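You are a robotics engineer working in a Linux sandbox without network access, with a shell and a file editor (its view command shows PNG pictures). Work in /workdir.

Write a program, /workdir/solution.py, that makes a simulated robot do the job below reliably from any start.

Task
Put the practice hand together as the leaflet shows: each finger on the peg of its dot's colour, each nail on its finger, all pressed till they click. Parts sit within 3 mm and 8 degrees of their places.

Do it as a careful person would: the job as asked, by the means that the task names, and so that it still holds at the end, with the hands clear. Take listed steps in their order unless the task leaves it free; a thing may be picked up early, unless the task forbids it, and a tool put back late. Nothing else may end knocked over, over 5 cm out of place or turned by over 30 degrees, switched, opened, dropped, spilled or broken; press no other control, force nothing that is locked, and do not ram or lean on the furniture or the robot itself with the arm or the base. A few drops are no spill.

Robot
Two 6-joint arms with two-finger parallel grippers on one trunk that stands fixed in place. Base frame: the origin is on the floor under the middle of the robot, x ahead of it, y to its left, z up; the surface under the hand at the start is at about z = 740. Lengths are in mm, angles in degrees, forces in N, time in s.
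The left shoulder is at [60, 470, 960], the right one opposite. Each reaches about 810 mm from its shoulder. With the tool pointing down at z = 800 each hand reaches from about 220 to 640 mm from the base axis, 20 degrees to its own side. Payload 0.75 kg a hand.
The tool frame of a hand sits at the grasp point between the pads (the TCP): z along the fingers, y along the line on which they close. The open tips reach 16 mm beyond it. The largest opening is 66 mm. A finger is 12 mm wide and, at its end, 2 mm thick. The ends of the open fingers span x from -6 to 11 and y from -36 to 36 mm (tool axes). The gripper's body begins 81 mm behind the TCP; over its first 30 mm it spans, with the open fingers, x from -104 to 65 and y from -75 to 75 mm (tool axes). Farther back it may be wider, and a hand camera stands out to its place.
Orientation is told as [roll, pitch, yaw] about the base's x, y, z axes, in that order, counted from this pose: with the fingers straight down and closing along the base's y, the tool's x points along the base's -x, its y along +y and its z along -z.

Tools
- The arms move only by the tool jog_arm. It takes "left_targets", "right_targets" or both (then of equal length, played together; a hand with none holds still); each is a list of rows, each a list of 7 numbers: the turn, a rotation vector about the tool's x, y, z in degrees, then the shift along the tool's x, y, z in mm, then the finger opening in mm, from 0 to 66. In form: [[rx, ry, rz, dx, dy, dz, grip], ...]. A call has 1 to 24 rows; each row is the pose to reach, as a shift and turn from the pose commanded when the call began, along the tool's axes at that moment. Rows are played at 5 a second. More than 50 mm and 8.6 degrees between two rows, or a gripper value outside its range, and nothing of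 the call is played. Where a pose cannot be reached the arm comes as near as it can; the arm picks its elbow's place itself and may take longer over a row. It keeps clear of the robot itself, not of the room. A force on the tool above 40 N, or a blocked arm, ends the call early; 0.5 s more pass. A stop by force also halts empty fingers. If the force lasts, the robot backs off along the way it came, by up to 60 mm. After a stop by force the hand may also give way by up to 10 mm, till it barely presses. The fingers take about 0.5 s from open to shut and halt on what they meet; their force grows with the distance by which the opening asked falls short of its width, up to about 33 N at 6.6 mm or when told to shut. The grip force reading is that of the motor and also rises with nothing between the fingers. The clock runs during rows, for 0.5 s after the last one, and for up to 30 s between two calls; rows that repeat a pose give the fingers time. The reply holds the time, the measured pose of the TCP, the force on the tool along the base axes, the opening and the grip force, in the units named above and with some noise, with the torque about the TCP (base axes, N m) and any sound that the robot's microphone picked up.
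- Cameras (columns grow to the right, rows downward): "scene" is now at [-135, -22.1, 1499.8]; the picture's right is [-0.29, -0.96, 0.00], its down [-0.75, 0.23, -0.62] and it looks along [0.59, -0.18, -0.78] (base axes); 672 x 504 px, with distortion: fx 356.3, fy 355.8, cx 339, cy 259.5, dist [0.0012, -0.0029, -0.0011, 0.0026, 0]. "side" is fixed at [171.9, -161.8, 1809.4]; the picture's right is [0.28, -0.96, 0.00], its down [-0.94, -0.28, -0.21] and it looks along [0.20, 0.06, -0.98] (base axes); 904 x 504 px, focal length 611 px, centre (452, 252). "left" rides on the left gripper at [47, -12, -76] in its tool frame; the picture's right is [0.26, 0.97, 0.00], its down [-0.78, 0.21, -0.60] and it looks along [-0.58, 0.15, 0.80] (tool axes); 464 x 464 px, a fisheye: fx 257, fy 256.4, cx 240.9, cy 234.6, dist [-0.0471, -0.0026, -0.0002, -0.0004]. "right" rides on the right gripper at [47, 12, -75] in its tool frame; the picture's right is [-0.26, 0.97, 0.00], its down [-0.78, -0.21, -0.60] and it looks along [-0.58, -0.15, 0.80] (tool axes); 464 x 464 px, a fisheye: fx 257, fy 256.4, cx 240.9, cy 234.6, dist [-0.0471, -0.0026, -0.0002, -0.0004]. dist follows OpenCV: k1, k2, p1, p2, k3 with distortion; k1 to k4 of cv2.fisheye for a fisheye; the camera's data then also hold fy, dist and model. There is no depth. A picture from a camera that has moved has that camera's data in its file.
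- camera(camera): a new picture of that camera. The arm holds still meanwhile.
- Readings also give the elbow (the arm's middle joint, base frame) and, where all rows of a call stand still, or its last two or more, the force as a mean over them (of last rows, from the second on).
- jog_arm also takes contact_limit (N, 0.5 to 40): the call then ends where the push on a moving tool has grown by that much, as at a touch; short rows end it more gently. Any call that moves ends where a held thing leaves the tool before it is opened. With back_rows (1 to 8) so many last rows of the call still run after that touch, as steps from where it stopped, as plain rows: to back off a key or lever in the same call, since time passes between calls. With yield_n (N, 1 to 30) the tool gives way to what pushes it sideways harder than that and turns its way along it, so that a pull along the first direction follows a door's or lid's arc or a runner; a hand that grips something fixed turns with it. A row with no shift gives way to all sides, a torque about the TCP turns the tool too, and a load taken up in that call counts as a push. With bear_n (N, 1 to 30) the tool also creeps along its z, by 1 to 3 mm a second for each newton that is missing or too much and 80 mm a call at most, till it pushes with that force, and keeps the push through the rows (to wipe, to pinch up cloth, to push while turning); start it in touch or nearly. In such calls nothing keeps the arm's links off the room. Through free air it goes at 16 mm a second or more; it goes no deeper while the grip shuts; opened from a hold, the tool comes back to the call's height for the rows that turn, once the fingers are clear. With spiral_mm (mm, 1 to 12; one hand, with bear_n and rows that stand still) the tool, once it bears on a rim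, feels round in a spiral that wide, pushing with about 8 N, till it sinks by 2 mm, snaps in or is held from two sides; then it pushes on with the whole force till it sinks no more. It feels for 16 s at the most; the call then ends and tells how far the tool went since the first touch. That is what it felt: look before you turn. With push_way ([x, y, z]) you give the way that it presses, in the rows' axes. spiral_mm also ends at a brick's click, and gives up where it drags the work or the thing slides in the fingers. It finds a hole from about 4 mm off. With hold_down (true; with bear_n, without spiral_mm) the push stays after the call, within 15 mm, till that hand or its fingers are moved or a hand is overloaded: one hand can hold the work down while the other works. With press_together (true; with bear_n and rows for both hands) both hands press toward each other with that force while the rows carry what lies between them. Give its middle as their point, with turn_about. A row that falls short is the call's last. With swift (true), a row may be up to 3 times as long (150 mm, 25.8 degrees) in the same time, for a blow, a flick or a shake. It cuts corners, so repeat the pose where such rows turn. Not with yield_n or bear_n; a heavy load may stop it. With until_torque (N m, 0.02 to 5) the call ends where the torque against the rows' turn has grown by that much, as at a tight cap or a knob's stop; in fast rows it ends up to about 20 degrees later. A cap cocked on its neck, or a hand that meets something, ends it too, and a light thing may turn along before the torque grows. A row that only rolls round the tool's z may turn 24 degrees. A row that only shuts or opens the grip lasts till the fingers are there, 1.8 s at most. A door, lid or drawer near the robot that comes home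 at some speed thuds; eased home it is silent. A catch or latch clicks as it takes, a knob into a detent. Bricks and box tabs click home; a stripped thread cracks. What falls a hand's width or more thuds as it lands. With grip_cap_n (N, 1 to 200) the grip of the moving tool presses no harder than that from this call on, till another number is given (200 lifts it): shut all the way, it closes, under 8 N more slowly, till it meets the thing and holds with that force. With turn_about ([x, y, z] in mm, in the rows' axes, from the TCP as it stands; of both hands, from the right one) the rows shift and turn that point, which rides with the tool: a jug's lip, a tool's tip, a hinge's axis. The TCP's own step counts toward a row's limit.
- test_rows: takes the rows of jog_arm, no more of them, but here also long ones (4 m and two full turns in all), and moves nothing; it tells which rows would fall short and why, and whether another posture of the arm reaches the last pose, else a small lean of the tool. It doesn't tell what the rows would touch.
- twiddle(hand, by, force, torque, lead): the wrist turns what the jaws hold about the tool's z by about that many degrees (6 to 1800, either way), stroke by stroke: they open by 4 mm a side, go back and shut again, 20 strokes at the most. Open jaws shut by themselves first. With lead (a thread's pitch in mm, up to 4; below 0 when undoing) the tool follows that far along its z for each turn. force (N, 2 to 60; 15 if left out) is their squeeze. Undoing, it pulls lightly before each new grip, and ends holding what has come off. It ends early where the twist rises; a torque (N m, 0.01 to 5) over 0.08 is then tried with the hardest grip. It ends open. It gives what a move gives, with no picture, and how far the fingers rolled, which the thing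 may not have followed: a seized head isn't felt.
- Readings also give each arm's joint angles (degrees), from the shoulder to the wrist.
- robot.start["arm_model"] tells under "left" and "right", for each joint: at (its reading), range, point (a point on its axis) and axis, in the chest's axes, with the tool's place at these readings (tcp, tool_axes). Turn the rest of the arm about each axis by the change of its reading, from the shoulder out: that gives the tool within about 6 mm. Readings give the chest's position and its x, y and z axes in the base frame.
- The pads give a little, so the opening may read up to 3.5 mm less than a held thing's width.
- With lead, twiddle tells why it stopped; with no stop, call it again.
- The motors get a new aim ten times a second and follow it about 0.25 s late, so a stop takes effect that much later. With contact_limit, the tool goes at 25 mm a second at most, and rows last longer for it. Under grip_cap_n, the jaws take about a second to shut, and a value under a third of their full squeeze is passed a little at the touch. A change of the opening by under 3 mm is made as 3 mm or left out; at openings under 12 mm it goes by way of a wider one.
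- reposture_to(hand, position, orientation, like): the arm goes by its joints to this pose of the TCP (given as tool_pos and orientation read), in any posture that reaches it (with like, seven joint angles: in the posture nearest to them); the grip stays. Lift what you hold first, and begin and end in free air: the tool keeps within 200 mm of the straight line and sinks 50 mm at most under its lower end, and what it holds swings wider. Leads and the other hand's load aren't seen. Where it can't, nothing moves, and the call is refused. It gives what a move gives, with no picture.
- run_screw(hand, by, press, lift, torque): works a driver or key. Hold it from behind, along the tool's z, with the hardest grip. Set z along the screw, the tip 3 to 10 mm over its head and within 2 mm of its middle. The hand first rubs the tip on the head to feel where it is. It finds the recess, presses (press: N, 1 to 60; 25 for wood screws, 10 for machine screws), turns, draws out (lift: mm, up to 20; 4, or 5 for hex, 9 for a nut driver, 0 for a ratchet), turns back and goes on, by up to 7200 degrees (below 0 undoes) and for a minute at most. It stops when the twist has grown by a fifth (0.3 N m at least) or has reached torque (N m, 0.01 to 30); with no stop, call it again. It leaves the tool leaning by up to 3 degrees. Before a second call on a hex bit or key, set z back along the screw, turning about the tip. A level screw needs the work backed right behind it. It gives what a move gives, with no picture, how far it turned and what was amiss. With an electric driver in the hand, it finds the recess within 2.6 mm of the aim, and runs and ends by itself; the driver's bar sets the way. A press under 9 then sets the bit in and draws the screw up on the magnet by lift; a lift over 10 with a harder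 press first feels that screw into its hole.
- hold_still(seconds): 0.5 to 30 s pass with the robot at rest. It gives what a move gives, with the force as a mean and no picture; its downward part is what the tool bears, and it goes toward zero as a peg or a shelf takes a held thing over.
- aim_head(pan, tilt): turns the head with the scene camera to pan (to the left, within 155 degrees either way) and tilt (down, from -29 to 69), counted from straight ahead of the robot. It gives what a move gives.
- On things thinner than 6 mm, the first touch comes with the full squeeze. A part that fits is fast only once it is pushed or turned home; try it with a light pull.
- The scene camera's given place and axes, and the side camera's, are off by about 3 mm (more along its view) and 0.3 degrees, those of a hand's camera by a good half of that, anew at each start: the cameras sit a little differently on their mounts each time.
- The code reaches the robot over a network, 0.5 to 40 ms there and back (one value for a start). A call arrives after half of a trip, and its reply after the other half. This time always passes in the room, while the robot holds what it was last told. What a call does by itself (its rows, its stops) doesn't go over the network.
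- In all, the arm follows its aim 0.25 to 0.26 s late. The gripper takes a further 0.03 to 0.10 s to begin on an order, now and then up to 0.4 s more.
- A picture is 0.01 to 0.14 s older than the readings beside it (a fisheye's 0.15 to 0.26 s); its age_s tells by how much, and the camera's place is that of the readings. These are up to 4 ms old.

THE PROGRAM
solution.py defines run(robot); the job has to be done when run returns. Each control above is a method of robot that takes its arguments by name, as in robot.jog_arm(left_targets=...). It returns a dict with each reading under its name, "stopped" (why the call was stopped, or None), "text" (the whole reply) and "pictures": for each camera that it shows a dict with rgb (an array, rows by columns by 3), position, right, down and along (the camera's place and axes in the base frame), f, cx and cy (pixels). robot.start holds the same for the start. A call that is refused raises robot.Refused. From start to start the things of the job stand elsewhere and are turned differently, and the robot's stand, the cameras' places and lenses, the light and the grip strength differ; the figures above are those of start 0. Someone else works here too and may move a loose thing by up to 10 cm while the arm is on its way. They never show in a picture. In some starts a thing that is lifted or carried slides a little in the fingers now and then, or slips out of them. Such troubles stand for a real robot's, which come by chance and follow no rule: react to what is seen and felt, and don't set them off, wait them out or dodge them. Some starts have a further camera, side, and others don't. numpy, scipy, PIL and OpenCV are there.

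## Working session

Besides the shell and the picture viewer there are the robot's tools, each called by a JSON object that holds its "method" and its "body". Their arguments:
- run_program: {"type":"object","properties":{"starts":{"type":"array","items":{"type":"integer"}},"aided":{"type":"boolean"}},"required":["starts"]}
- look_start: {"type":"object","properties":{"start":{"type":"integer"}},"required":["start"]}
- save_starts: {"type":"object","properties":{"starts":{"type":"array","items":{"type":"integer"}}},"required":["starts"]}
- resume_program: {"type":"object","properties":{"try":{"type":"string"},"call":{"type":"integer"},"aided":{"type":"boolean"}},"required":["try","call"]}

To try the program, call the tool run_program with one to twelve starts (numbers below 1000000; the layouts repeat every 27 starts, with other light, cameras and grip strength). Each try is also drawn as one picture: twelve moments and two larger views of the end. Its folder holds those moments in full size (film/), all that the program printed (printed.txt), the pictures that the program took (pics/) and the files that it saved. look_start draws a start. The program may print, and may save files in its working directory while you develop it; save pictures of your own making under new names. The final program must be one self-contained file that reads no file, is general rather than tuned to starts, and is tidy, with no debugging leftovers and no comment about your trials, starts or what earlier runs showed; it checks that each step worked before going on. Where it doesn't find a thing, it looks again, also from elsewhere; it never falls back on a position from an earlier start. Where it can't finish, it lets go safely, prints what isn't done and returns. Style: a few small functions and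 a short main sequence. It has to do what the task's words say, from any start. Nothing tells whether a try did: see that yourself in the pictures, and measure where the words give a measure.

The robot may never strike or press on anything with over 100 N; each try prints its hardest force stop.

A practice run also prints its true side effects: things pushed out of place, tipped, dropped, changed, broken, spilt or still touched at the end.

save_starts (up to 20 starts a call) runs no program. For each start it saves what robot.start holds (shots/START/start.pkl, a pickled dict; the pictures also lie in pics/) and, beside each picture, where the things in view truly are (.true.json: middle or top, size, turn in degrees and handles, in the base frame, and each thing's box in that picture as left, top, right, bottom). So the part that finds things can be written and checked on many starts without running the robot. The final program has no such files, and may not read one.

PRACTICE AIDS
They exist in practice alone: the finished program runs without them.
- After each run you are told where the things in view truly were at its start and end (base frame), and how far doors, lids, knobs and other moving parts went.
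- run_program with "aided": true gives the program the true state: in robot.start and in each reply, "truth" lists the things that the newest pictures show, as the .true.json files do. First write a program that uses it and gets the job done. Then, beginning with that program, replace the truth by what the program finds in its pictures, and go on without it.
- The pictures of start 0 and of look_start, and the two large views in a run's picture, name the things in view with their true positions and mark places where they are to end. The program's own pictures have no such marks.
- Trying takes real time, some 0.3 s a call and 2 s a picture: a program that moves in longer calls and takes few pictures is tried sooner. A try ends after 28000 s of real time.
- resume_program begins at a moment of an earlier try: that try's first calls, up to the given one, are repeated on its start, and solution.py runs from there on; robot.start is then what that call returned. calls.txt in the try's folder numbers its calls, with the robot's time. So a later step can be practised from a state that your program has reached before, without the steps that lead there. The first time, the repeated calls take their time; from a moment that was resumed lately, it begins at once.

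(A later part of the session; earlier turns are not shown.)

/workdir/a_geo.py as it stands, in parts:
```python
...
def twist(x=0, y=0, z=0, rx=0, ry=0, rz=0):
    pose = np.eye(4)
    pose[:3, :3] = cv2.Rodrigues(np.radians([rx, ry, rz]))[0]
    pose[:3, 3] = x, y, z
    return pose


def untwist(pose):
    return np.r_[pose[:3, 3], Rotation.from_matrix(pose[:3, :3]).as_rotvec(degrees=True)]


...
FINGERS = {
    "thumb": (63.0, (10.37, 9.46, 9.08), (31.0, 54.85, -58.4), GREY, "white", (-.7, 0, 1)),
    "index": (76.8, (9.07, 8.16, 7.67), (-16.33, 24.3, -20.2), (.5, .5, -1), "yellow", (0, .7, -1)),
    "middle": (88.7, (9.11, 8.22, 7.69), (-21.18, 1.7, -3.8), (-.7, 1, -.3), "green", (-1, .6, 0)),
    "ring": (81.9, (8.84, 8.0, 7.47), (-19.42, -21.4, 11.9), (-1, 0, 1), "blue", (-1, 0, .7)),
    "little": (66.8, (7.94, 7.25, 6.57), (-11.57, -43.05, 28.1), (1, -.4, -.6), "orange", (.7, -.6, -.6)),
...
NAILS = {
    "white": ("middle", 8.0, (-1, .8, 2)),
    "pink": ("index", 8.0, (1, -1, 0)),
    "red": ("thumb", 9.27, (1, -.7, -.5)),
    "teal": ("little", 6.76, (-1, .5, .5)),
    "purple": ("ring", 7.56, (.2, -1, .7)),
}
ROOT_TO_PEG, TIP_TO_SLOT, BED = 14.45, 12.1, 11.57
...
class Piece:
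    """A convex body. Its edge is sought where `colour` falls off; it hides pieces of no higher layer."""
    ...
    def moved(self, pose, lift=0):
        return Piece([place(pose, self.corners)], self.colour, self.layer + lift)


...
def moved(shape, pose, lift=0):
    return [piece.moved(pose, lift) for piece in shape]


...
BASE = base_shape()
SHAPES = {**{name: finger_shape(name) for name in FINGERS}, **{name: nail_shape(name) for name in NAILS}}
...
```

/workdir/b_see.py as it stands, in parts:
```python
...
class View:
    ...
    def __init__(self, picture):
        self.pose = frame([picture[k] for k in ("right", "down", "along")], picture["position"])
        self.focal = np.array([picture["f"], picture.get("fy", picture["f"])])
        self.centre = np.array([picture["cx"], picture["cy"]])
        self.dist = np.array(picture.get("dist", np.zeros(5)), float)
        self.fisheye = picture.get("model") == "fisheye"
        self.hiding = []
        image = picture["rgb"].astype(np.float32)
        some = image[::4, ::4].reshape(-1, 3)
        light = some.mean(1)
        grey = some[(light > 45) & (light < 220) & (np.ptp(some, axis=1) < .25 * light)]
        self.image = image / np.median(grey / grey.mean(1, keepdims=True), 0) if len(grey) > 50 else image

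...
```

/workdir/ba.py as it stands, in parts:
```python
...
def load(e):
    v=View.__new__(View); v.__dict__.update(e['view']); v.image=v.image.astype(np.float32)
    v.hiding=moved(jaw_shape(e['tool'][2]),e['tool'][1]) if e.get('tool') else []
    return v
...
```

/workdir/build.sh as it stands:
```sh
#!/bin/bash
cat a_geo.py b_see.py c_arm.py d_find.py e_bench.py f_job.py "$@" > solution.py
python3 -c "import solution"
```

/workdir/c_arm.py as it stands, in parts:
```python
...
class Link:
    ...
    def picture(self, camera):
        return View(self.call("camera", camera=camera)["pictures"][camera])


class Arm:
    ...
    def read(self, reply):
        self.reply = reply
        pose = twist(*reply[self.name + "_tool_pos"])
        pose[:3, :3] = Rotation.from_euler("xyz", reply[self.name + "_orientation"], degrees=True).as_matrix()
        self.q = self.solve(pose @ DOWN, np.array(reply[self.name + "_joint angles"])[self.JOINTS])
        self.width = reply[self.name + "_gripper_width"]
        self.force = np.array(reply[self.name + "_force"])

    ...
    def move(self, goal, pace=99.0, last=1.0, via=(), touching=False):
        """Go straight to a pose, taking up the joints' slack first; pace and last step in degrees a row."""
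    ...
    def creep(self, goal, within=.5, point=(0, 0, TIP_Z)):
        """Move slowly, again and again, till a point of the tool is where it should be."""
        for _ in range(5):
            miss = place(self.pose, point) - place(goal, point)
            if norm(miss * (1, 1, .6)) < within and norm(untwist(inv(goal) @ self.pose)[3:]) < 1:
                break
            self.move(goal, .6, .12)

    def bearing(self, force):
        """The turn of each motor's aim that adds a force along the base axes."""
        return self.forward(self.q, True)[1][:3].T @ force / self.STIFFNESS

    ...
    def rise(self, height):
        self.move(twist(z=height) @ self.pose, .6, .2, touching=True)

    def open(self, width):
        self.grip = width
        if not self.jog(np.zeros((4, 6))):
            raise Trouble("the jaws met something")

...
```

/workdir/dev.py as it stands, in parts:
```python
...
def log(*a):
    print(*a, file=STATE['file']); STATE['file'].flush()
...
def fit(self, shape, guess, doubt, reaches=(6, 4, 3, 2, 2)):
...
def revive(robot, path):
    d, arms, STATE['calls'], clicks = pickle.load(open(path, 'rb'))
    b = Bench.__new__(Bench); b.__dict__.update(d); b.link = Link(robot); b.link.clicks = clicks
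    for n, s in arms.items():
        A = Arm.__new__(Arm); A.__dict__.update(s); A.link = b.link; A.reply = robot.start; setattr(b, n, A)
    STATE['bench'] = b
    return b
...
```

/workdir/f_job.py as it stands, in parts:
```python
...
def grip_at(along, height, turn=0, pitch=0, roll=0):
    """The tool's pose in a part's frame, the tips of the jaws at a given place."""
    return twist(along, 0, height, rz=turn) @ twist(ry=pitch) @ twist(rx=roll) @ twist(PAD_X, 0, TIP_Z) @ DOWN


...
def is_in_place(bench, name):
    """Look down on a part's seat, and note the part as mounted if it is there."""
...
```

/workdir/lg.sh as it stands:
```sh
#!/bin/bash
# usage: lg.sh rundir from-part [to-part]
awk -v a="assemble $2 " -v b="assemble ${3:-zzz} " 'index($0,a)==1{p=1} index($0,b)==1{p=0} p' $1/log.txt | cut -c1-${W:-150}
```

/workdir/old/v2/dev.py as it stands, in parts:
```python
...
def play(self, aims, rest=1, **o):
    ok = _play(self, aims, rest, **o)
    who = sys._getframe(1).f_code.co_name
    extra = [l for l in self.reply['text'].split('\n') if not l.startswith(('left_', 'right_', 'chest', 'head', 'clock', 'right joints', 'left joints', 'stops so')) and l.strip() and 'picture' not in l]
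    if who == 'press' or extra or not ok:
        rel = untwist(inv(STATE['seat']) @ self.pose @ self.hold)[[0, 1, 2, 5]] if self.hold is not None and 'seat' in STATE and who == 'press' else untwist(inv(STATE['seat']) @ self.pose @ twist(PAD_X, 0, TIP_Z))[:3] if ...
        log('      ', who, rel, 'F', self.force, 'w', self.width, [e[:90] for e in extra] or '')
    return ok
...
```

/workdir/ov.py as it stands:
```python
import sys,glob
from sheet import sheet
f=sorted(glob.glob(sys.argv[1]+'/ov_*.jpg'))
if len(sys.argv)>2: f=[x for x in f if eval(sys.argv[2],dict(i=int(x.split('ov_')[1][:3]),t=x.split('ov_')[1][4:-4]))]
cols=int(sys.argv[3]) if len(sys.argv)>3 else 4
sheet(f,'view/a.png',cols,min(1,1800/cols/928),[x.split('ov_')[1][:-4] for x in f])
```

View /workdir/view/b.png

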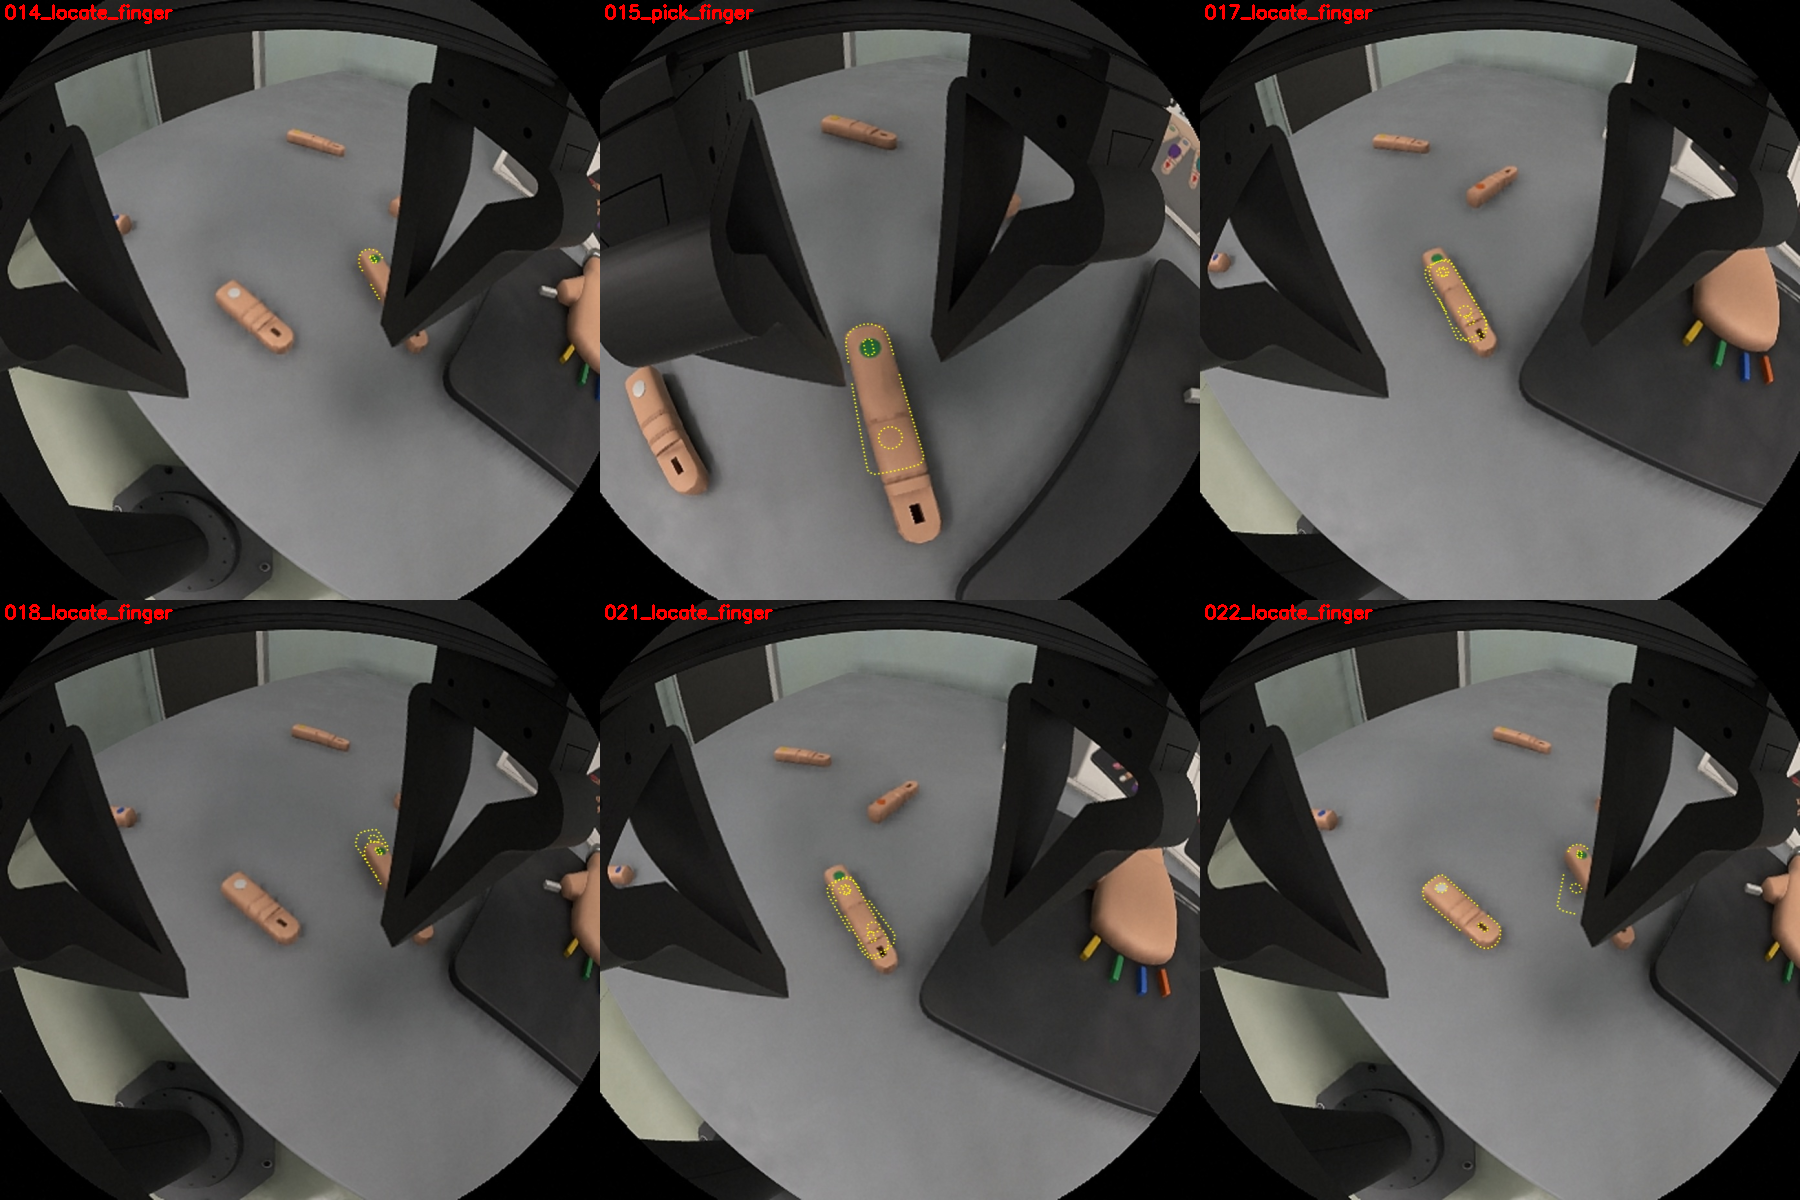

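View /workdir/view/a.png

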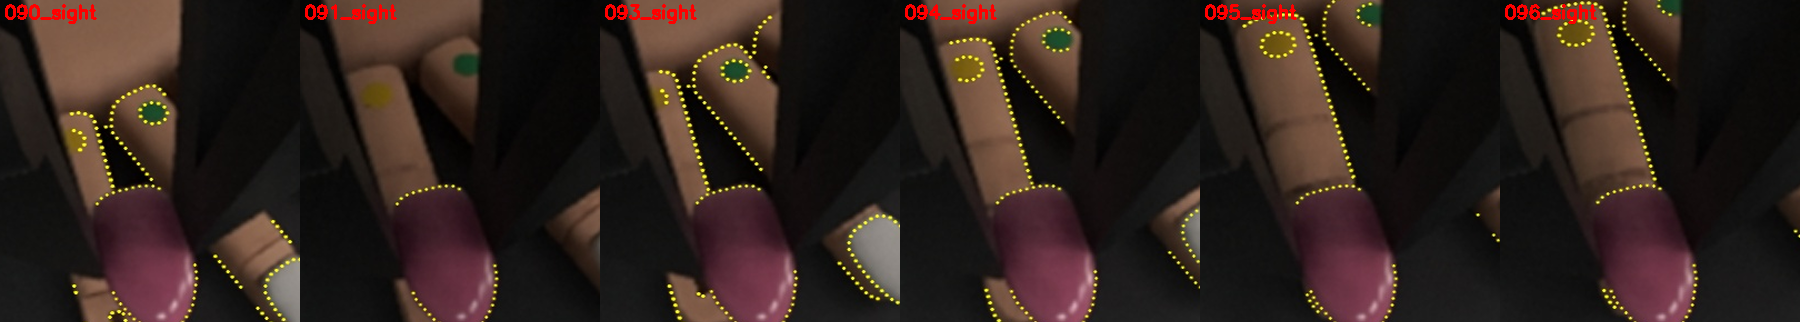

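```bash
cd /workdir; cat ba.py | head -30; cat > st.py <<'EOF'
import sys,glob,re,collections,numpy as np
S=collections.defaultdict(list)
for f in glob.glob(sys.argv[1]+'*/log.txt'):
    for l in open(f):
        m=re.match(r'\s+\[(\d+)\] (\w+) (\w+) ([\d.]+) n(\d+)',l)
        if m and m[2] not in('locate_finger',): S[m[2],m[3]].append((float(m[4]),f.split('start')[1].split('/')[0]+':'+m[1]))
for k,v in sorted(S.items()):
    v.sort(); print(k,len(v),'med',v[len(v)//2][0],v[:4])
EOF
python3 st.py runs/029
```

```text
from solution import *
import solution as S, pickle, glob, sys
np.set_printoptions(precision=2, suppress=True, linewidth=200)
def load(e):
    v=View.__new__(View); v.__dict__.update(e['view']); v.image=v.image.astype(np.float32)
    v.hiding=moved(jaw_shape(e['tool'][2]),e['tool'][1]) if e.get('tool') else []
    return v
def unproject(v,px,guess):
    r=unit(guess)
    for _ in range(3):
        a=unit(np.cross(r,(0,1,.1)));b=np.cross(r,a);p=v.project(r)
        J=np.stack([(v.project(r+1e-4*a)-p)/1e-4,(v.project(r+1e-4*b)-p)/1e-4],-1)
        d=np.linalg.solve(J,(px-p)[...,None])[...,0];r=unit(r+d[:,:1]*a+d[:,1:]*b)
    return r
def measure(v,shape,pose,reach):
    tagged=[Piece([p.corners],None if p.colour is None else (k,0,0),p.layer) for k,p in enumerate(shape)]
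    pts,px,nr,tag=v.outline(tagged,pose,2.5)
    ks=tag[:,0].astype(int)
    if not len(ks): return {}
    off,clear=v.edges(px,nr,np.array([shape[k].colour for k in ks]),reach)
    rays=unproject(v,px+off[:,None]*nr,place(inv(v.pose)@pose,pts))
    return {k:rays[clear&(ks==k)] for k in set(ks[clear])}
def res(piece,M,rays): return (rays@cone(rim(place(M,piece.corners))).T).min(1)*257
def bundle(obs,build,par,sig,iters=4,reach=2):
    """obs: dicts view,key,pose,doubt ; build(par)->{key:shape}"""
    free=list(sig);p0=dict(par);par=dict(par)
    for it in range(iters):
        cur=build(par);per=[build({**par,f:par[f]+.02}) for f in free]
        H=np.diag([1/sig[f]**2 for f in free]);g=H@[par[f]-p0[f] for f in free];back=[];allr=[]
        for o in obs:
('__init__', 'other') 16 med 0.81 [(0.76, '105:1'), (0.76, '106:1'), (0.77, '100:1'), (0.77, '101:0')]
('calibrate', 'base') 64 med 0.96 [(0.86, '104:9'), (0.86, '105:11'), (0.89, '106:9'), (0.9, '106:11')]
('find_hand', 'base') 699 med 0.96 [(0.66, '101:106'), (0.7, '101:103'), (0.71, '101:104'), (0.76, '101:105')]
('find_holder', 'other') 120 med 0.96 [(0.88, '104:84'), (0.88, '105:120'), (0.88, '106:120'), (0.89, '101:118')]
('find_play', 'other') 303 med 0.88 [(0.75, '100:126'), (0.75, '102:105'), (0.75, '102:96'), (0.76, '102:114')]
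('is_in_place', 'index') 8 med 0.97 [(0.96, '101:35'), (0.96, '106:39'), (0.97, '104:41'), (0.97, '105:35')]
('is_in_place', 'little') 8 med 0.97 [(0.93, '102:76'), (0.94, '101:76'), (0.94, '104:80'), (0.96, '106:75')]
('is_in_place', 'middle') 8 med 0.99 [(0.96, '101:45'), (0.97, '104:52'), (0.98, '107:45'), (0.99, '102:49')]
('is_in_place', 'pink') 8 med 1.0 [(1.0, '100:100'), (1.0, '101:98'), (1.0, '102:97'), (1.0, '103:105')]
('is_in_place', 'purple') 8 med 0.95 [(0.93, '102:124'), (0.95, '100:128'), (0.95, '104:128'), (0.95, '105:129')]
('is_in_place', 'red') 8 med 1.0 [(0.95, '101:107'), (0.95, '102:106'), (1.0, '100:110'), (1.0, '103:115')]
('is_in_place', 'ring') 8 med 0.98 [(0.97, '101:57'), (0.97, '104:65'), (0.98, '100:62'), (0.98, '102:63')]
('is_in_place', 'teal') 8 med 1.0 [(0.97, '105:119'), (1.0, '100:119'), (1.0, '101:117'), (1.0, '102:115')]
('is_in_place', 'thumb') 8 med 0.96 [(0.95, '104:22'), (0.96, '101:18'), (0.96, '105:24'), (0.96, '106:23')]
('is_in_place', 'white') 8 med 1.0 [(0.97, '100:88'), (1.0, '101:86'), (1.0, '102:88'), (1.0, '103:96')]
('pick_finger', 'index') 31 med 0.99 [(0.0, '104:26'), (0.88, '104:31'), (0.9, '104:30'), (0.92, '103:39')]
('pick_finger', 'little') 30 med 0.99 [(0.71, '101:61'), (0.84, '101:60'), (0.88, '104:69'), (0.92, '100:69')]
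('pick_finger', 'middle') 22 med 0.98 [(0.9, '102:40'), (0.91, '102:43'), (0.91, '106:43'), (0.92, '106:42')]
('pick_finger', 'ring') 31 med 0.99 [(0.0, '105:52'), (0.92, '104:56'), (0.93, '104:55'), (0.93, '106:58')]
('pick_finger', 'thumb') 34 med 0.97 [(0.35, '103:19'), (0.37, '103:15'), (0.88, '101:9'), (0.89, '102:13')]
('sight', 'index') 45 med 0.82 [(0.75, '101:30'), (0.76, '104:35'), (0.77, '100:30'), (0.77, '101:31')]
('sight', 'little') 57 med 0.84 [(0.77, '101:65'), (0.77, '106:70'), (0.78, '100:70'), (0.78, '103:80')]
('sight', 'middle') 42 med 0.84 [(0.81, '103:55'), (0.82, '100:43'), (0.82, '100:44'), (0.82, '102:45')]
('sight', 'pink') 47 med 0.76 [(0.47, '101:91'), (0.61, '105:99'), (0.62, '106:90'), (0.63, '105:96')]
('sight', 'purple') 41 med 0.94 [(0.71, '101:121'), (0.72, '104:127'), (0.72, '107:121'), (0.74, '101:123')]
('sight', 'red') 49 med 0.98 [(0.73, '101:102'), (0.76, '101:103'), (0.82, '106:99'), (0.84, '101:104')]
('sight', 'ring') 45 med 0.83 [(0.8, '107:54'), (0.81, '100:56'), (0.81, '105:57'), (0.81, '106:60')]
('sight', 'teal') 44 med 1.0 [(0.94, '102:111'), (0.94, '104:114'), (0.94, '105:114'), (0.94, '106:109')]
('sight', 'thumb') 46 med 0.79 [(0.67, '103:25'), (0.69, '104:17'), (0.69, '107:17'), (0.7, '100:17')]
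('sight', 'white') 43 med 0.95 [(0.69, '104:85'), (0.73, '102:81'), (0.74, '104:86'), (0.81, '100:83')]
('survey', 'base') 53 med 0.97 [(0.81, '107:73'), (0.82, '105:82'), (0.84, '107:60'), (0.85, '107:46')]
```

```bash
cd /workdir; ./build.sh; cat > y1.py <<'EOF'
from ba import *
import collections
C={'pink':[(1,-1,0),(.4,-1.4,1),(.6,-1.3,.7),(.5,-1.2,.85)],'red':[(1,-.7,-.5),(.8,-1.2,.4),(1,-1.3,.3),(1,-1,0)],'purple':[(.2,-1,.7),(.2,-1.3,1.1),(0,-1,1),(.3,-1.3,1.1)],'white':[(-1,.8,2),(-1.2,.6,1.8),(-1.5,.8,2),(-1,.4,1.3)]}
R=collections.defaultdict(list)
for f in sorted(glob.glob('runs/029*/log.pkl')):
    for e in pickle.load(open(f,'rb')):
        for who,nm,guess,pose,share in e['fits']:
            if who=='sight' and nm in C:
                v=load(e)
                for c in C[nm]:
                    sh=[Piece([SHAPES[nm][0].corners],c)]
                    p,s=v.fit(sh,guess,(3,1,.6,1,3,1),(10,6,4,3,2,2))
                    R[nm,c].append(np.r_[s,untwist(inv(pose)@p)])
for k,v in R.items():
    v=np.array(v); print(k,'min',v[:,0].min().round(2),'p10',np.percentile(v[:,0],10).round(2),'med',np.median(v[:,0]).round(2),v[:,1:].mean(0),v[:,1:].std(0))
EOF
python3 y1.py; python3 ov.py runs/029_start101 'i in (101,102,103,104,105,106)' 3
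```

```text
('white', (-1, 0.8, 2)) min 0.72 p10 0.81 med 0.95 [-0.    0.   -0.   -0.    0.01 -0.  ] [0.01 0.01 0.01 0.   0.06 0.01]
('white', (-1.2, 0.6, 1.8)) min 0.73 p10 0.86 med 0.97 [-0.01  0.01  0.02 -0.   -0.03 -0.  ] [0.05 0.03 0.08 0.01 0.42 0.05]
('white', (-1.5, 0.8, 2)) min 0.78 p10 0.86 med 0.97 [-0.02  0.02  0.02 -0.   -0.04 -0.01] [0.06 0.03 0.09 0.02 0.53 0.05]
('white', (-1, 0.4, 1.3)) min 0.71 p10 0.92 med 1.0 [-0.02  0.02  0.03  0.   -0.12  0.  ] [0.06 0.04 0.11 0.02 0.58 0.06]
('pink', (1, -1, 0)) min 0.5 p10 0.65 med 0.76 [-0.   -0.01 -0.   -0.    0.02 -0.  ] [0.02 0.02 0.02 0.   0.14 0.03]
('pink', (0.4, -1.4, 1)) min 0.75 p10 0.92 med 0.97 [-0.01  0.07  0.14  0.02 -0.65  0.07] [0.12 0.1  0.13 0.03 0.66 0.11]
('pink', (0.6, -1.3, 0.7)) min 0.72 p10 0.82 med 0.95 [-0.02  0.05  0.08  0.01 -0.36  0.02] [0.1  0.08 0.1  0.03 0.56 0.09]
('pink', (0.5, -1.2, 0.85)) min 0.69 p10 0.76 med 0.92 [ 0.04  0.03  0.11 -0.01 -0.82  0.03] [0.06 0.05 0.1  0.03 0.59 0.08]
('red', (1, -0.7, -0.5)) min 0.68 p10 0.89 med 0.98 [-0.    0.01  0.02 -0.   -0.09  0.01] [0.01 0.01 0.03 0.01 0.16 0.02]
('red', (0.8, -1.2, 0.4)) min 0.65 p10 0.82 med 0.95 [ 0.01  0.01  0.07  0.01 -0.42  0.04] [0.06 0.07 0.1  0.04 0.63 0.07]
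('red', (1, -1.3, 0.3)) min 0.71 p10 0.87 med 0.95 [ 0.01 -0.02  0.04  0.01 -0.34  0.03] [0.07 0.08 0.11 0.04 0.69 0.07]
('red', (1, -1, 0)) min 0.58 p10 0.77 med 0.9 [ 0.03 -0.04  0.02  0.01 -0.25  0.02] [0.1  0.11 0.12 0.04 0.67 0.08]
('purple', (0.2, -1, 0.7)) min 0.69 p10 0.74 med 0.92 [-0.01  0.01 -0.   -0.    0.06  0.01] [0.04 0.02 0.04 0.01 0.34 0.03]
('purple', (0.2, -1.3, 1.1)) min 0.88 p10 0.94 med 1.0 [-0.   -0.02  0.09 -0.   -0.4   0.  ] [0.04 0.03 0.1  0.02 0.66 0.06]
('purple', (0, -1, 1)) min 0.71 p10 0.89 med 0.97 [-0.01 -0.01  0.11  0.   -0.49  0.02] [0.03 0.02 0.08 0.02 0.49 0.05]
('purple', (0.3, -1.3, 1.1)) min 0.76 p10 0.89 med 0.97 [-0.   -0.07  0.07 -0.02 -0.42 -0.08] [0.05 0.07 0.14 0.03 0.84 0.1 ]
```

View /workdir/view/a.png

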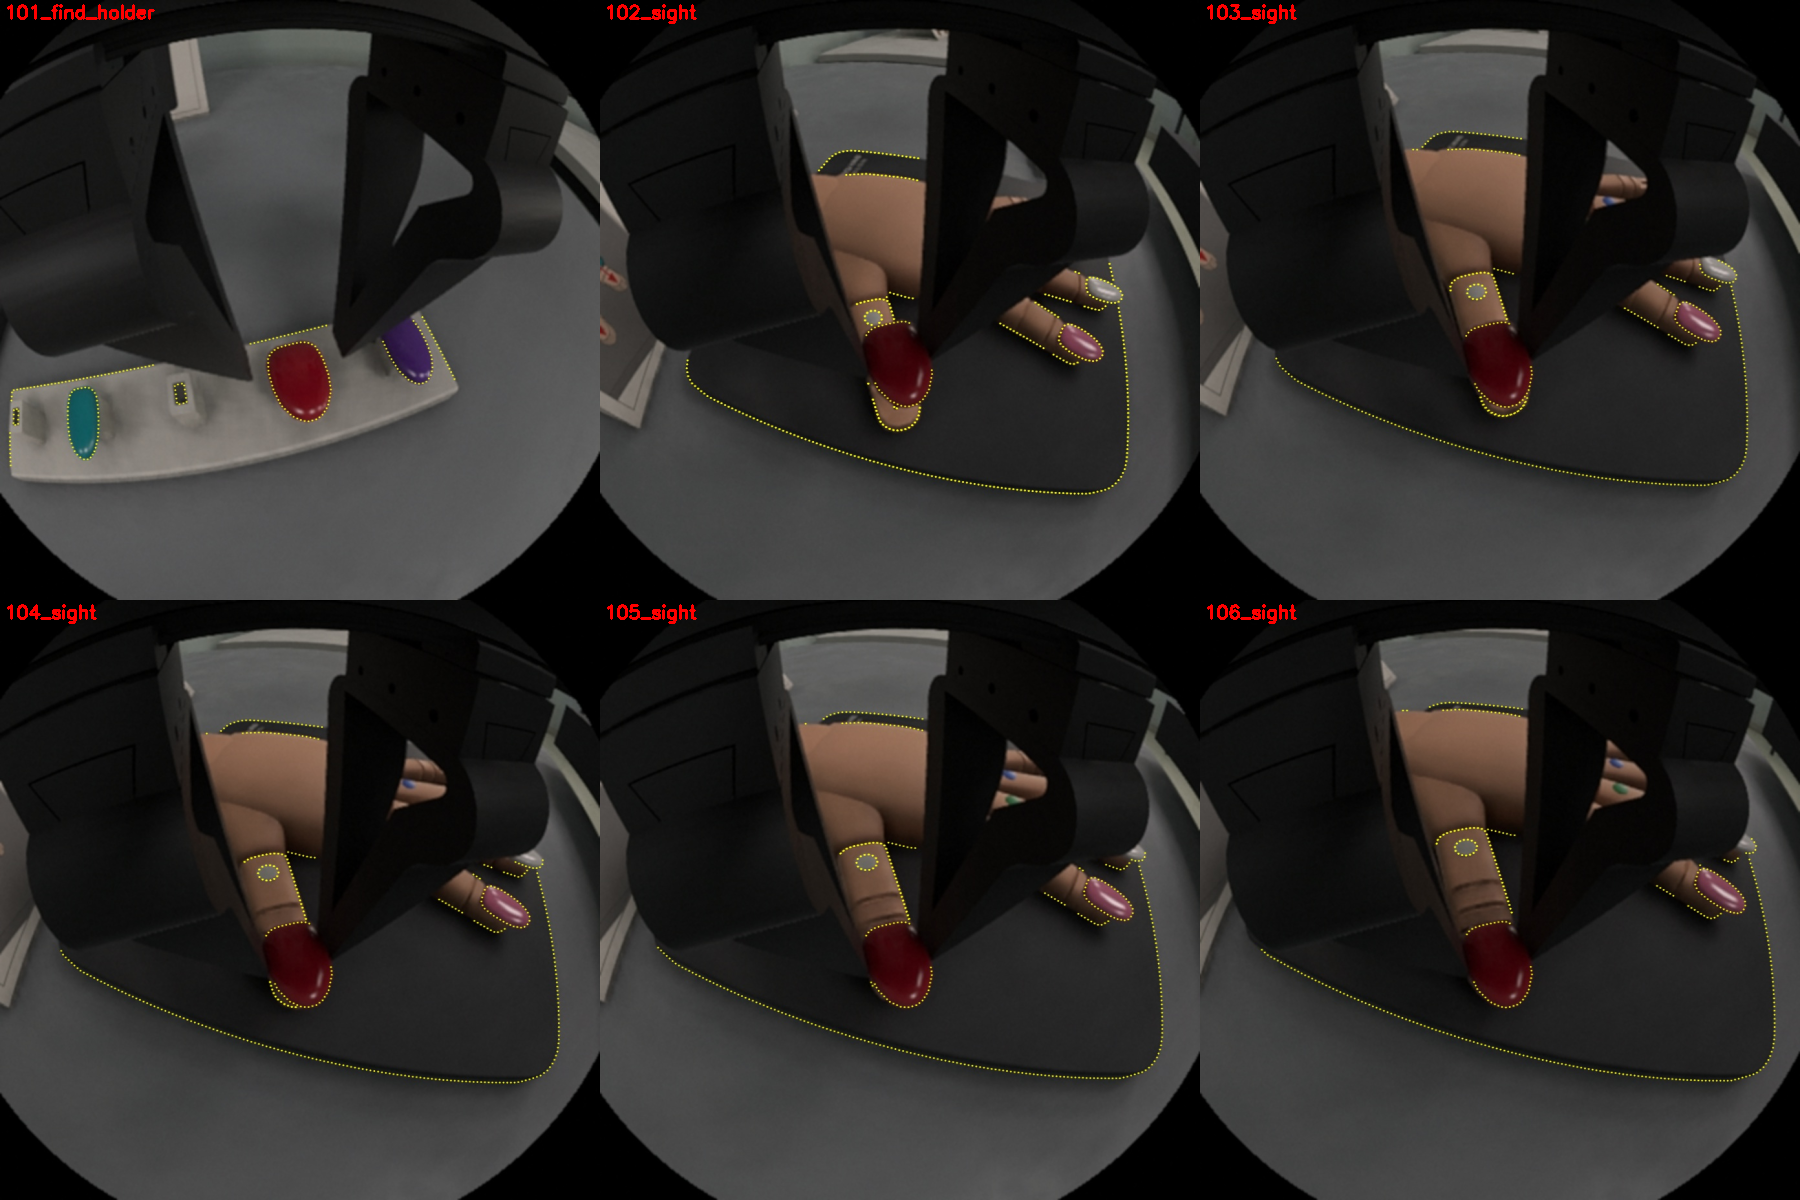

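```bash
cd /workdir; cat > y2.py <<'EOF'
from ba import *
import collections
for f in sorted(glob.glob('runs/029*/log.pkl')):
    L=pickle.load(open(f,'rb'));P=collections.defaultdict(list)
    for e in L:
        im=e['view']['image'][::4,::4].mean(2)
        P[e['tool'][0] if e.get('tool') else 'scene'].append(np.percentile(im,[70,80,90]))
    print(f[5:17],{k:(np.min(v,0).round(),np.max(v,0).round()) for k,v in P.items() if k!='left'})
EOF
python3 y2.py
```

```text
029_start100 {'right': (array([ 50.,  74., 103.]), array([132., 137., 149.])), 'scene': (array([157., 167., 176.]), array([158., 167., 176.]))}
029_start101 {'right': (array([38., 56., 69.]), array([ 98., 100., 112.])), 'scene': (array([137., 146., 152.]), array([137., 146., 152.]))}
029_start102 {'right': (array([ 64.,  84., 111.]), array([138., 143., 175.])), 'scene': (array([136., 147., 155.]), array([137., 147., 156.]))}
029_start103 {'right': (array([ 58.,  79., 112.]), array([148., 158., 172.])), 'scene': (array([133., 142., 148.]), array([134., 142., 148.]))}
029_start104 {'right': (array([43., 69., 93.]), array([119., 124., 143.])), 'scene': (array([131., 137., 141.]), array([131., 137., 142.]))}
029_start105 {'right': (array([53., 82., 98.]), array([126., 130., 151.])), 'scene': (array([143., 149., 155.]), array([144., 150., 155.]))}
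029_start106 {'right': (array([38., 56., 69.]), array([ 95., 100., 110.])), 'scene': (array([135., 143., 151.]), array([135., 143., 151.]))}
029_start107 {'right': (array([ 53.,  66., 102.]), array([129., 140., 149.])), 'scene': (array([138., 142., 146.]), array([138., 143., 147.]))}
```

```bash
cd /workdir; cat > y3.py <<'EOF'
from ba import *
import collections
R=collections.defaultdict(list)
for f in sorted(glob.glob('runs/029*/log.pkl')):
    if f[14:17] not in ('101','106','103'): continue
    for n,e in enumerate(pickle.load(open(f,'rb'))):
        if e['tag'] not in('sight','pick_finger') or n%2: continue
        for norm_ in (0,1):
            v=load(e)
            if norm_: v.image=v.image*(130/np.percentile(v.image[::4,::4].mean(2),88))
            who,nm,guess,pose,share=e['fits'][0]
            p,s=v.fit(SHAPES[nm],guess,(3,1,.6,1,3,1) if who=='sight' else (5,5,3,.3,.3,5),(10,6,4,3,2,2))
            R[who,nm in NAILS,norm_].append(np.r_[s,untwist(inv(pose)@p)])
            R['false',nm in NAILS,norm_].append(np.r_[v.fit(SHAPES[nm],pose@twist(0,35,0,rz=20),(5,5,3,.3,.3,5))[1],np.zeros(6)])
            v.hiding=v.hiding+moved(SHAPES[nm],pose,3)
            b=[x for x in e['fits'] if x[1]=='base']
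            if b:
                hand=BASE + [piece for name, q in e['mounted'].items() for piece in moved(SHAPES[name], q, 1 + (name in NAILS))]
                p,s=v.fit(hand,b[-1][2],(2,2,2,.2,.2,.6))
                R['base',nm in NAILS,norm_].append(np.r_[s,untwist(inv(b[-1][3])@p)])
for k,v in sorted(R.items()):
    v=np.array(v); print(k,len(v),'min',v[:,0].min().round(2),'p10',np.percentile(v[:,0],10).round(2),'med',np.median(v[:,0]).round(2),'max',v[:,0].max().round(2),v[:,1:].mean(0),v[:,1:].std(0))
EOF
python3 y3.py
```

```text
('base', False, 0) 47 min 0.95 p10 0.96 med 0.98 max 1.0 [ 0.    0.01  0.01 -0.   -0.01  0.  ] [0.01 0.02 0.03 0.01 0.01 0.01]
('base', False, 1) 47 min 0.97 p10 0.97 med 0.98 max 1.0 [-0.    0.02  0.01 -0.   -0.01  0.  ] [0.01 0.02 0.03 0.01 0.01 0.01]
('base', True, 0) 42 min 0.65 p10 0.85 med 0.93 max 0.98 [-0.  0.  0.  0. -0.  0.] [0.   0.01 0.01 0.01 0.   0.  ]
('base', True, 1) 42 min 0.91 p10 0.92 med 0.94 max 0.99 [-0.  0. -0.  0.  0.  0.] [0.01 0.01 0.02 0.   0.   0.01]
('false', False, 0) 73 min 0.0 p10 0.0 med 0.0 max 0.09 [0. 0. 0. 0. 0. 0.] [0. 0. 0. 0. 0. 0.]
('false', False, 1) 73 min 0.0 p10 0.0 med 0.0 max 0.1 [0. 0. 0. 0. 0. 0.] [0. 0. 0. 0. 0. 0.]
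('false', True, 0) 42 min 0.0 p10 0.0 med 0.0 max 0.31 [0. 0. 0. 0. 0. 0.] [0. 0. 0. 0. 0. 0.]
('false', True, 1) 42 min 0.0 p10 0.0 med 0.0 max 0.33 [0. 0. 0. 0. 0. 0.] [0. 0. 0. 0. 0. 0.]
('pick_finger', False, 0) 26 min 0.82 p10 0.92 med 0.98 max 1.0 [-0.   -0.   -0.03  0.    0.   -0.  ] [0.04 0.02 0.06 0.01 0.01 0.02]
('pick_finger', False, 1) 26 min 0.87 p10 0.92 med 0.98 max 1.0 [-0.   -0.   -0.03  0.    0.   -0.  ] [0.04 0.02 0.06 0.01 0.01 0.01]
('sight', False, 0) 47 min 0.7 p10 0.77 med 0.83 max 0.92 [-0.01 -0.01 -0.07  0.02  0.1  -0.01] [0.02 0.06 0.17 0.14 0.2  0.04]
('sight', False, 1) 47 min 0.7 p10 0.77 med 0.84 max 0.96 [-0.02 -0.   -0.09  0.03  0.12 -0.01] [0.03 0.05 0.17 0.14 0.2  0.04]
('sight', True, 0) 42 min 0.62 p10 0.69 med 0.95 max 1.0 [-0.01 -0.    0.   -0.   -0.03 -0.  ] [0.02 0.01 0.03 0.01 0.21 0.02]
('sight', True, 1) 42 min 0.65 p10 0.79 med 0.99 max 1.0 [-0.01 -0.01 -0.    0.   -0.02 -0.  ] [0.02 0.02 0.03 0.01 0.19 0.04]
```

```bash
cd /workdir; for s in 100 103 102; do W=120 ./lg.sh runs/029_start$s thumb index | grep -A12 '^press_home'; done; W=150 ./lg.sh runs/029_start104 red teal; grep -h "^assemble red" runs/029*/log.txt
```

```text
press_home thumb call 79 clock 139.2 real 100
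       84 ['press', 'press_home'] [443.4, -133.6, 788.7] F [-1.2, 0.3, 12.0] w 0.0 
       85 ['press', 'press_home'] [443.6, -133.6, 788.6] F [0.2, 0.4, 18.2] w 0.0 
       86 ['press', 'press_home'] [443.6, -133.6, 788.4] F [-2.9, -3.8, 23.0] w 0.0 
       87 ['press', 'press_home'] [443.6, -133.6, 788.3] F [-2.7, -2.7, 27.2] w 0.0 
       88 ['press', 'press_home'] [443.6, -133.7, 787.2] F [1.4, 0.3, 37.6] w 0.0 ['heard: snap']
       89 ['press', 'press_home'] [444.0, -133.4, 788.1] F [1.4, 1.7, -0.4] w 0.0 
is_in_place thumb call 90 clock 157.3 real 112
   [22] find_hand base 0.92 n334 [ 1.23 -0.22  0.53  0.03 -0.12 -0.02]
   [22] find_hand base 0.92 n335 [ 0.18 -0.    0.03  0.07 -0.23 -0.  ]
   [22] is_in_place thumb 0.97 n125 [ 0.28  0.25  0.23 -0.12  0.27  0.38]
   [22] find_play other 0.97 n125 [ 0.33  0.13  0.02 -0.    0.01  0.37]
   -> True clicks 1 of 1 [('practice thumb', [436.0, -120.0, 762.0], -90.0, 0), ('practice hand base', [420.0, -200.0, 7
press_home thumb call 127 clock 220.3 real 167
       135 ['press', 'press_home'] [544.8, -186.1, 788.0] F [-1.7, -0.9, 9.9] w 0.0 
       136 ['press', 'press_home'] [545.0, -186.1, 787.8] F [3.3, 1.2, 17.6] w 0.0 
       137 ['press', 'press_home'] [545.0, -186.2, 787.7] F [-3.9, -2.2, 21.4] w 0.0 
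       138 ['press', 'press_home'] [545.0, -186.2, 787.6] F [-1.2, -0.9, 27.4] w 0.0 
       139 ['press', 'press_home'] [545.2, -186.3, 786.7] F [3.8, 2.3, 37.5] w 0.0 ['heard: snap']
       140 ['press', 'press_home'] [544.7, -186.1, 787.2] F [-2.8, -1.2, 0.8] w 0.0 
is_in_place thumb call 141 clock 244.3 real 181
   [34] find_hand base 0.95 n324 [ 1.44  0.01  0.56  0.1  -0.14  0.06]
   [34] find_hand base 0.95 n323 [ 0.13 -0.    0.02  0.02 -0.24 -0.  ]
   [34] is_in_place thumb 0.98 n123 [ 0.38  0.27 -0.12 -0.09  0.38 -0.21]
   [34] find_play other 0.98 n123 [ 0.31  0.3   0.01 -0.01  0.01 -0.24]
   -> True clicks 1 of 1 [('practice thumb', [536.0, -170.0, 762.0], -90.0, 0), ('practice hand base', [520.0, -250.0, 7
press_home thumb call 84 clock 150.2 real 106
       88 ['press', 'press_home'] [442.8, -81.3, 788.8] F [-2.1, -2.3, 15.4] w 0.0 
       89 ['press', 'press_home'] [442.7, -81.3, 788.7] F [-3.3, -3.1, 18.0] w 0.0 
       90 ['press', 'press_home'] [442.8, -81.2, 788.5] F [-1.2, -1.6, 28.0] w 0.0 
       91 ['press', 'press_home'] [442.9, -81.1, 788.7] F [-2.4, -2.3, 31.5] w 0.0 
       92 ['press', 'press_home'] [442.6, -81.4, 787.7] F [-4.1, -5.0, 34.9] w 0.0 ['heard: snap']
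       93 ['press', 'press_home'] [442.6, -81.8, 788.2] F [2.8, 0.9, 2.9] w 0.0 
is_in_place thumb call 94 clock 166.0 real 118
   [22] find_hand base 0.91 n334 [-0.24 -0.2   0.47  0.09 -0.28 -0.09]
   [22] find_hand base 0.90 n335 [ 0.34  0.    0.04  0.03 -0.3   0.  ]
   [22] is_in_place thumb 0.98 n127 [ 0.31 -0.13 -0.36 -0.43  0.5   0.26]
   [22] find_play other 0.98 n127 [ 0.23 -0.08  0.   -0.    0.01  0.36]
   -> True clicks 1 of 1 [('practice thumb', [436.0, -70.0, 762.0], -90.0, 0), ('practice hand base', [420.0, -150.0, 76
assemble red call 471 clock 848.4 real 624
fetch_nail red call 471 clock 848.4 real 624
   [100] find_holder other 1.00 n209 [ 0.11  0.57  0.1   0.1  -0.08  0.38]
   [101] find_holder other 1.00 n239 [ 0.17  0.64  0.25  0.07 -0.15 -0.03]
   [102] find_holder other 0.98 n223 [-0.03 -0.27 -0.21 -0.   -0.15 -0.06]
take_hold right call 477 clock 856.3 real 630
   width 17.8 off [-1.4  -0.87 -0.88 -0.08 -0.07 -0.27]
lower_into_place red call 486 clock 874.6 real 643
   [103] sight red 0.89 n38 [ 0.18  0.53 -0.04  0.01  0.02 -0.17]
   [103] find_hand base 0.92 n377 [ 1.61 -1.43  0.49  0.1   0.02  0.3 ]
   [103] find_hand base 0.92 n377 [-0.   -0.   -0.    0.05  0.05  0.  ]
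   [103] find_play other 0.83 n46 [-0.13  0.06  0.   -0.   -0.    0.16]
      miss [ 1.82  0.9  45.77  0.49 -0.44 -0.72] hold [-2.59  0.33 -1.84 -0.09  0.05 -0.09]
   [104] sight red 0.89 n38 [-0.11  0.09  0.05 -0.02  0.46 -0.11]
   [104] find_hand base 0.86 n382 [ 0.11 -0.35  0.27  0.02  0.06 -0.05]
   [104] find_play other 0.84 n57 [-0.13  0.05  0.01 -0.   -0.   -0.24]
      miss [ 1.26  2.21 27.05  0.27  0.04 -0.05] hold [-2.46  0.23 -1.9  -0.07 -0.41  0.02]
   [105] sight red 0.95 n38 [-0.11 -0.01  0.11  0.02 -0.77 -0.1 ]
   [105] find_hand base 0.85 n366 [-0.05  0.08  0.23  0.03  0.03  0.  ]
   [105] find_play other 0.85 n52 [-0.04  0.02  0.01 -0.    0.   -0.43]
      miss [-0.49 -0.18 13.54  0.06 -0.88  0.36] hold [-2.38  0.24 -1.98 -0.1   0.36  0.12]
   [106] sight red 0.84 n38 [ 0.05 -0.06 -0.04  0.03 -0.16 -0.06]
   [106] find_hand base 0.84 n377 [ 0.18 -0.08 -0.24  0.03  0.07 -0.02]
   [106] find_play other 0.89 n56 [-0.06  0.01  0.01 -0.   -0.    0.03]
      miss [ 1.74 -0.36  9.81  0.02 -0.62  0.55] hold [-2.44  0.29 -1.93 -0.12  0.52  0.18]
   [107] sight red 0.92 n38 [-0.02  0.11  0.14  0.04 -0.35 -0.02]
   [107] find_hand base 0.88 n361 [0.28 0.2  0.08 0.04 0.04 0.04]
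   [107] find_play other 0.96 n51 [-0.   -0.04  0.   -0.    0.    1.1 ]
      miss [-0.15  1.27  9.99  0.14 -0.26 -1.09] hold [-2.43  0.19 -2.05 -0.16  0.87  0.2 ]
   [108] sight red 0.95 n38 [-0.02 -0.08  0.08 -0.   -0.19 -0.07]
   [108] find_hand base 0.85 n368 [-0.19  0.08  0.08  0.05 -0.01 -0.02]
   [108] find_play other 0.92 n52 [ 0.01 -0.03  0.01 -0.    0.    0.27]
      miss [-0.12  0.61 10.27 -0.05 -0.07 -0.18] hold [-2.41  0.26 -2.13 -0.15  1.06  0.26]
       513 ['move', 'lower_into_place'] [427.6, -155.7, 781.1] F [-3.4, -2.7, 2.6] w 17.8 ['heard: pop']
       514 ['move', 'lower_into_place'] [427.6, -156.0, 779.5] F [-0.6, -0.5, 4.7] w 17.8 ['heard: snap']
   [109] sight red 0.92 n38 [-0.03  0.05  0.04  0.02  0.31 -0.03]
   [109] find_hand base 0.85 n373 [ 0.29 -0.34  0.14  0.04  0.01 -0.03]
   [109] find_play other 0.97 n59 [-0.02 -0.02  0.   -0.   -0.   -0.28]
      miss [ 0.31 -0.22  1.36  0.03  0.26  0.28] hold [-2.37  0.21 -2.18 -0.17  0.75  0.29]
let_go red right call 515 clock 922.0 real 686
press_home red call 517 clock 925.8 real 688
       522 ['press', 'press_home'] [428.5, -157.4, 784.8] F [-1.2, -1.5, 14.2] w 0.0 
       523 ['press', 'press_home'] [428.2, -157.7, 783.7] F [0.0, -0.5, 19.3] w 0.0 ['heard: snap']
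       524 ['press', 'press_home'] [428.0, -157.5, 783.6] F [-1.0, -1.0, -1.5] w 0.0 
is_in_place red call 525 clock 939.1 real 699
   [110] find_hand base 0.87 n363 [-0.46  0.41 -0.81 -0.01  0.06  0.07]
   [110] find_hand base 0.87 n363 [-0.02 -0.   -0.01  0.03  0.06  0.01]
   [110] find_play other 0.93 n55 [-0.08  0.16 -0.   -0.    0.    0.11]
   [110] is_in_place red 1.00 n43 [-0.11 -0.11  0.2  -0.    0.09 -0.2 ]
   -> True clicks 8 of 8 [('red false nail', [422.0, -147.0, 764.0], -89.0, 0), ('practice hand base', [420.0, -250.0, 766.0], -90.0, 0)]
assemble red call 499 clock 911.4 real 671
assemble red call 457 clock 818.8 real 638
assemble red call 481 clock 878.2 real 665
assemble red call 478 clock 830.9 real 628
assemble red call 471 clock 848.4 real 624
assemble red call 457 clock 787.7 real 620
assemble red call 456 clock 820.5 real 612
assemble red call 454 clock 813.8 real 607
```

```bash
cd /workdir; python3 - <<'EOF'
import re
def sub(f,a,b):
    s=open(f).read(); assert s.count(a)==1,(f,a,s.count(a)); open(f,'w').write(s.replace(a,b))
sub('a_geo.py','"pink": ("index", 8.0, (1, -1, 0))','"pink": ("index", 8.0, (.4, -1.4, 1))')
sub('a_geo.py','"purple": ("ring", 7.56, (.2, -1, .7))','"purple": ("ring", 7.56, (.2, -1.3, 1.1))')
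sub('b_see.py','''        image = picture["rgb"].astype(np.float32)
        some''','''        image = picture["rgb"].astype(np.float32)
        image *= 135 / max(30, np.percentile(image[::4, ::4].mean(2), 88))
        some''')
EOF
cat > z1.py <<'EOF'
def main(robot):
    bench = revive(robot, '/workdir/runs/029_start104/state_red.pkl')
    arm = bench.right
    for name in ('thumb', 'little'):
        is_in_place(bench, name)
        seat = bench.base @ bench.mounted[name]
        tool = seat @ grip_at(TIP_TO_SLOT - FINGERS[name][0], BED)
        arm.open(0)
        arm.creep(twist(z=4) @ tool, .8)
        arm.move(tool, .3, .15, touching=True)
        start = arm.aim
        def press(F):
            log(name, F)
            arm.play([start + arm.bearing(seat[:3, :3] @ F)], 2)
        for z in (5, 10, 20, 30, 15): press((0, 0, -z))
        for d in ((1, 0), (-1, 0), (0, 1), (0, -1), (1, 1), (-1, 1), (1, -1), (-1, -1)):
            for f in (3, 6, 9, 0): press((d[0] * f, d[1] * f, -15))
        press((0, 0, 0))
        arm.rise(8)
EOF
grep -n "pkl" x9.py | head -3; ./build.sh dev.py z1.py
```

```text
3:    bench = revive(robot, f'/workdir/runs/025_start{start}/state_white.pkl'); bench.rack = None; STATE['resumed'] = True
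```

{"method": "resume_program", "body": {"try": "029_start104", "call": 471, "aided": true}}

```text
start 104: the program ran to its end; ended at 967 s after 92 calls; force stops 0; side effects: none; picture: runs/030_start104/film.png
truly, at the start (base frame, mm): practice thumb middle [346.0, 91.0, 748.0], turned 27.0 degrees; red false nail middle [462.0, -561.0, 768.0], turned -54.0 degrees; practice index finger middle [460.0, 68.0, 748.0], turned -169.0 degrees; pink false nail middle [505.0, -450.0, 768.0], turned -92.0 degrees; practice middle finger middle [345.0, -44.0, 748.0], turned -85.0 degrees; white false nail middle [476.0, -524.0, 768.0], turned -108.0 degrees; practice ring finger middle [241.0, 107.0, 748.0], turned 19.0 degrees; purple false nail middle [447.0, -598.0, 768.0], turned -124.0 degrees; practice little finger middle [513.0, -38.0, 748.0], turned 29.0 degrees; teal false nail middle [491.0, -487.0, 768.0], turned -140.0 degrees; practice hand base middle [420.0, -250.0, 766.0], turned -90.0 degrees; practice hand leaflet middle [720.0, -129.0, 873.0], turned -73.0 degrees
truly, at the end (base frame, mm): practice thumb middle [436.0, -170.0, 762.0], turned -90.0 degrees; red false nail middle [461.0, -561.0, 768.0], turned -53.0 degrees; practice index finger middle [369.0, -213.0, 762.0], turned -90.0 degrees; pink false nail middle [337.0, -202.0, 764.0], turned -89.0 degrees; practice middle finger middle [356.0, -246.0, 762.0], turned -90.0 degrees; white false nail middle [316.0, -243.0, 764.0], turned -91.0 degrees; practice ring finger middle [362.0, -278.0, 762.0], turned -91.0 degrees; purple false nail middle [446.0, -598.0, 768.0], turned -123.0 degrees; practice little finger middle [381.0, -307.0, 762.0],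 turned -91.0 degrees; teal false nail middle [489.0, -487.0, 768.0], turned -139.0 degrees; practice hand base middle [420.0, -250.0, 766.0], turned -90.0 degrees; nail holder middle [479.0, -526.0, 755.0], turned -111.0 degrees; practice hand leaflet middle [720.0, -129.0, 873.0], turned -73.0 degrees
```

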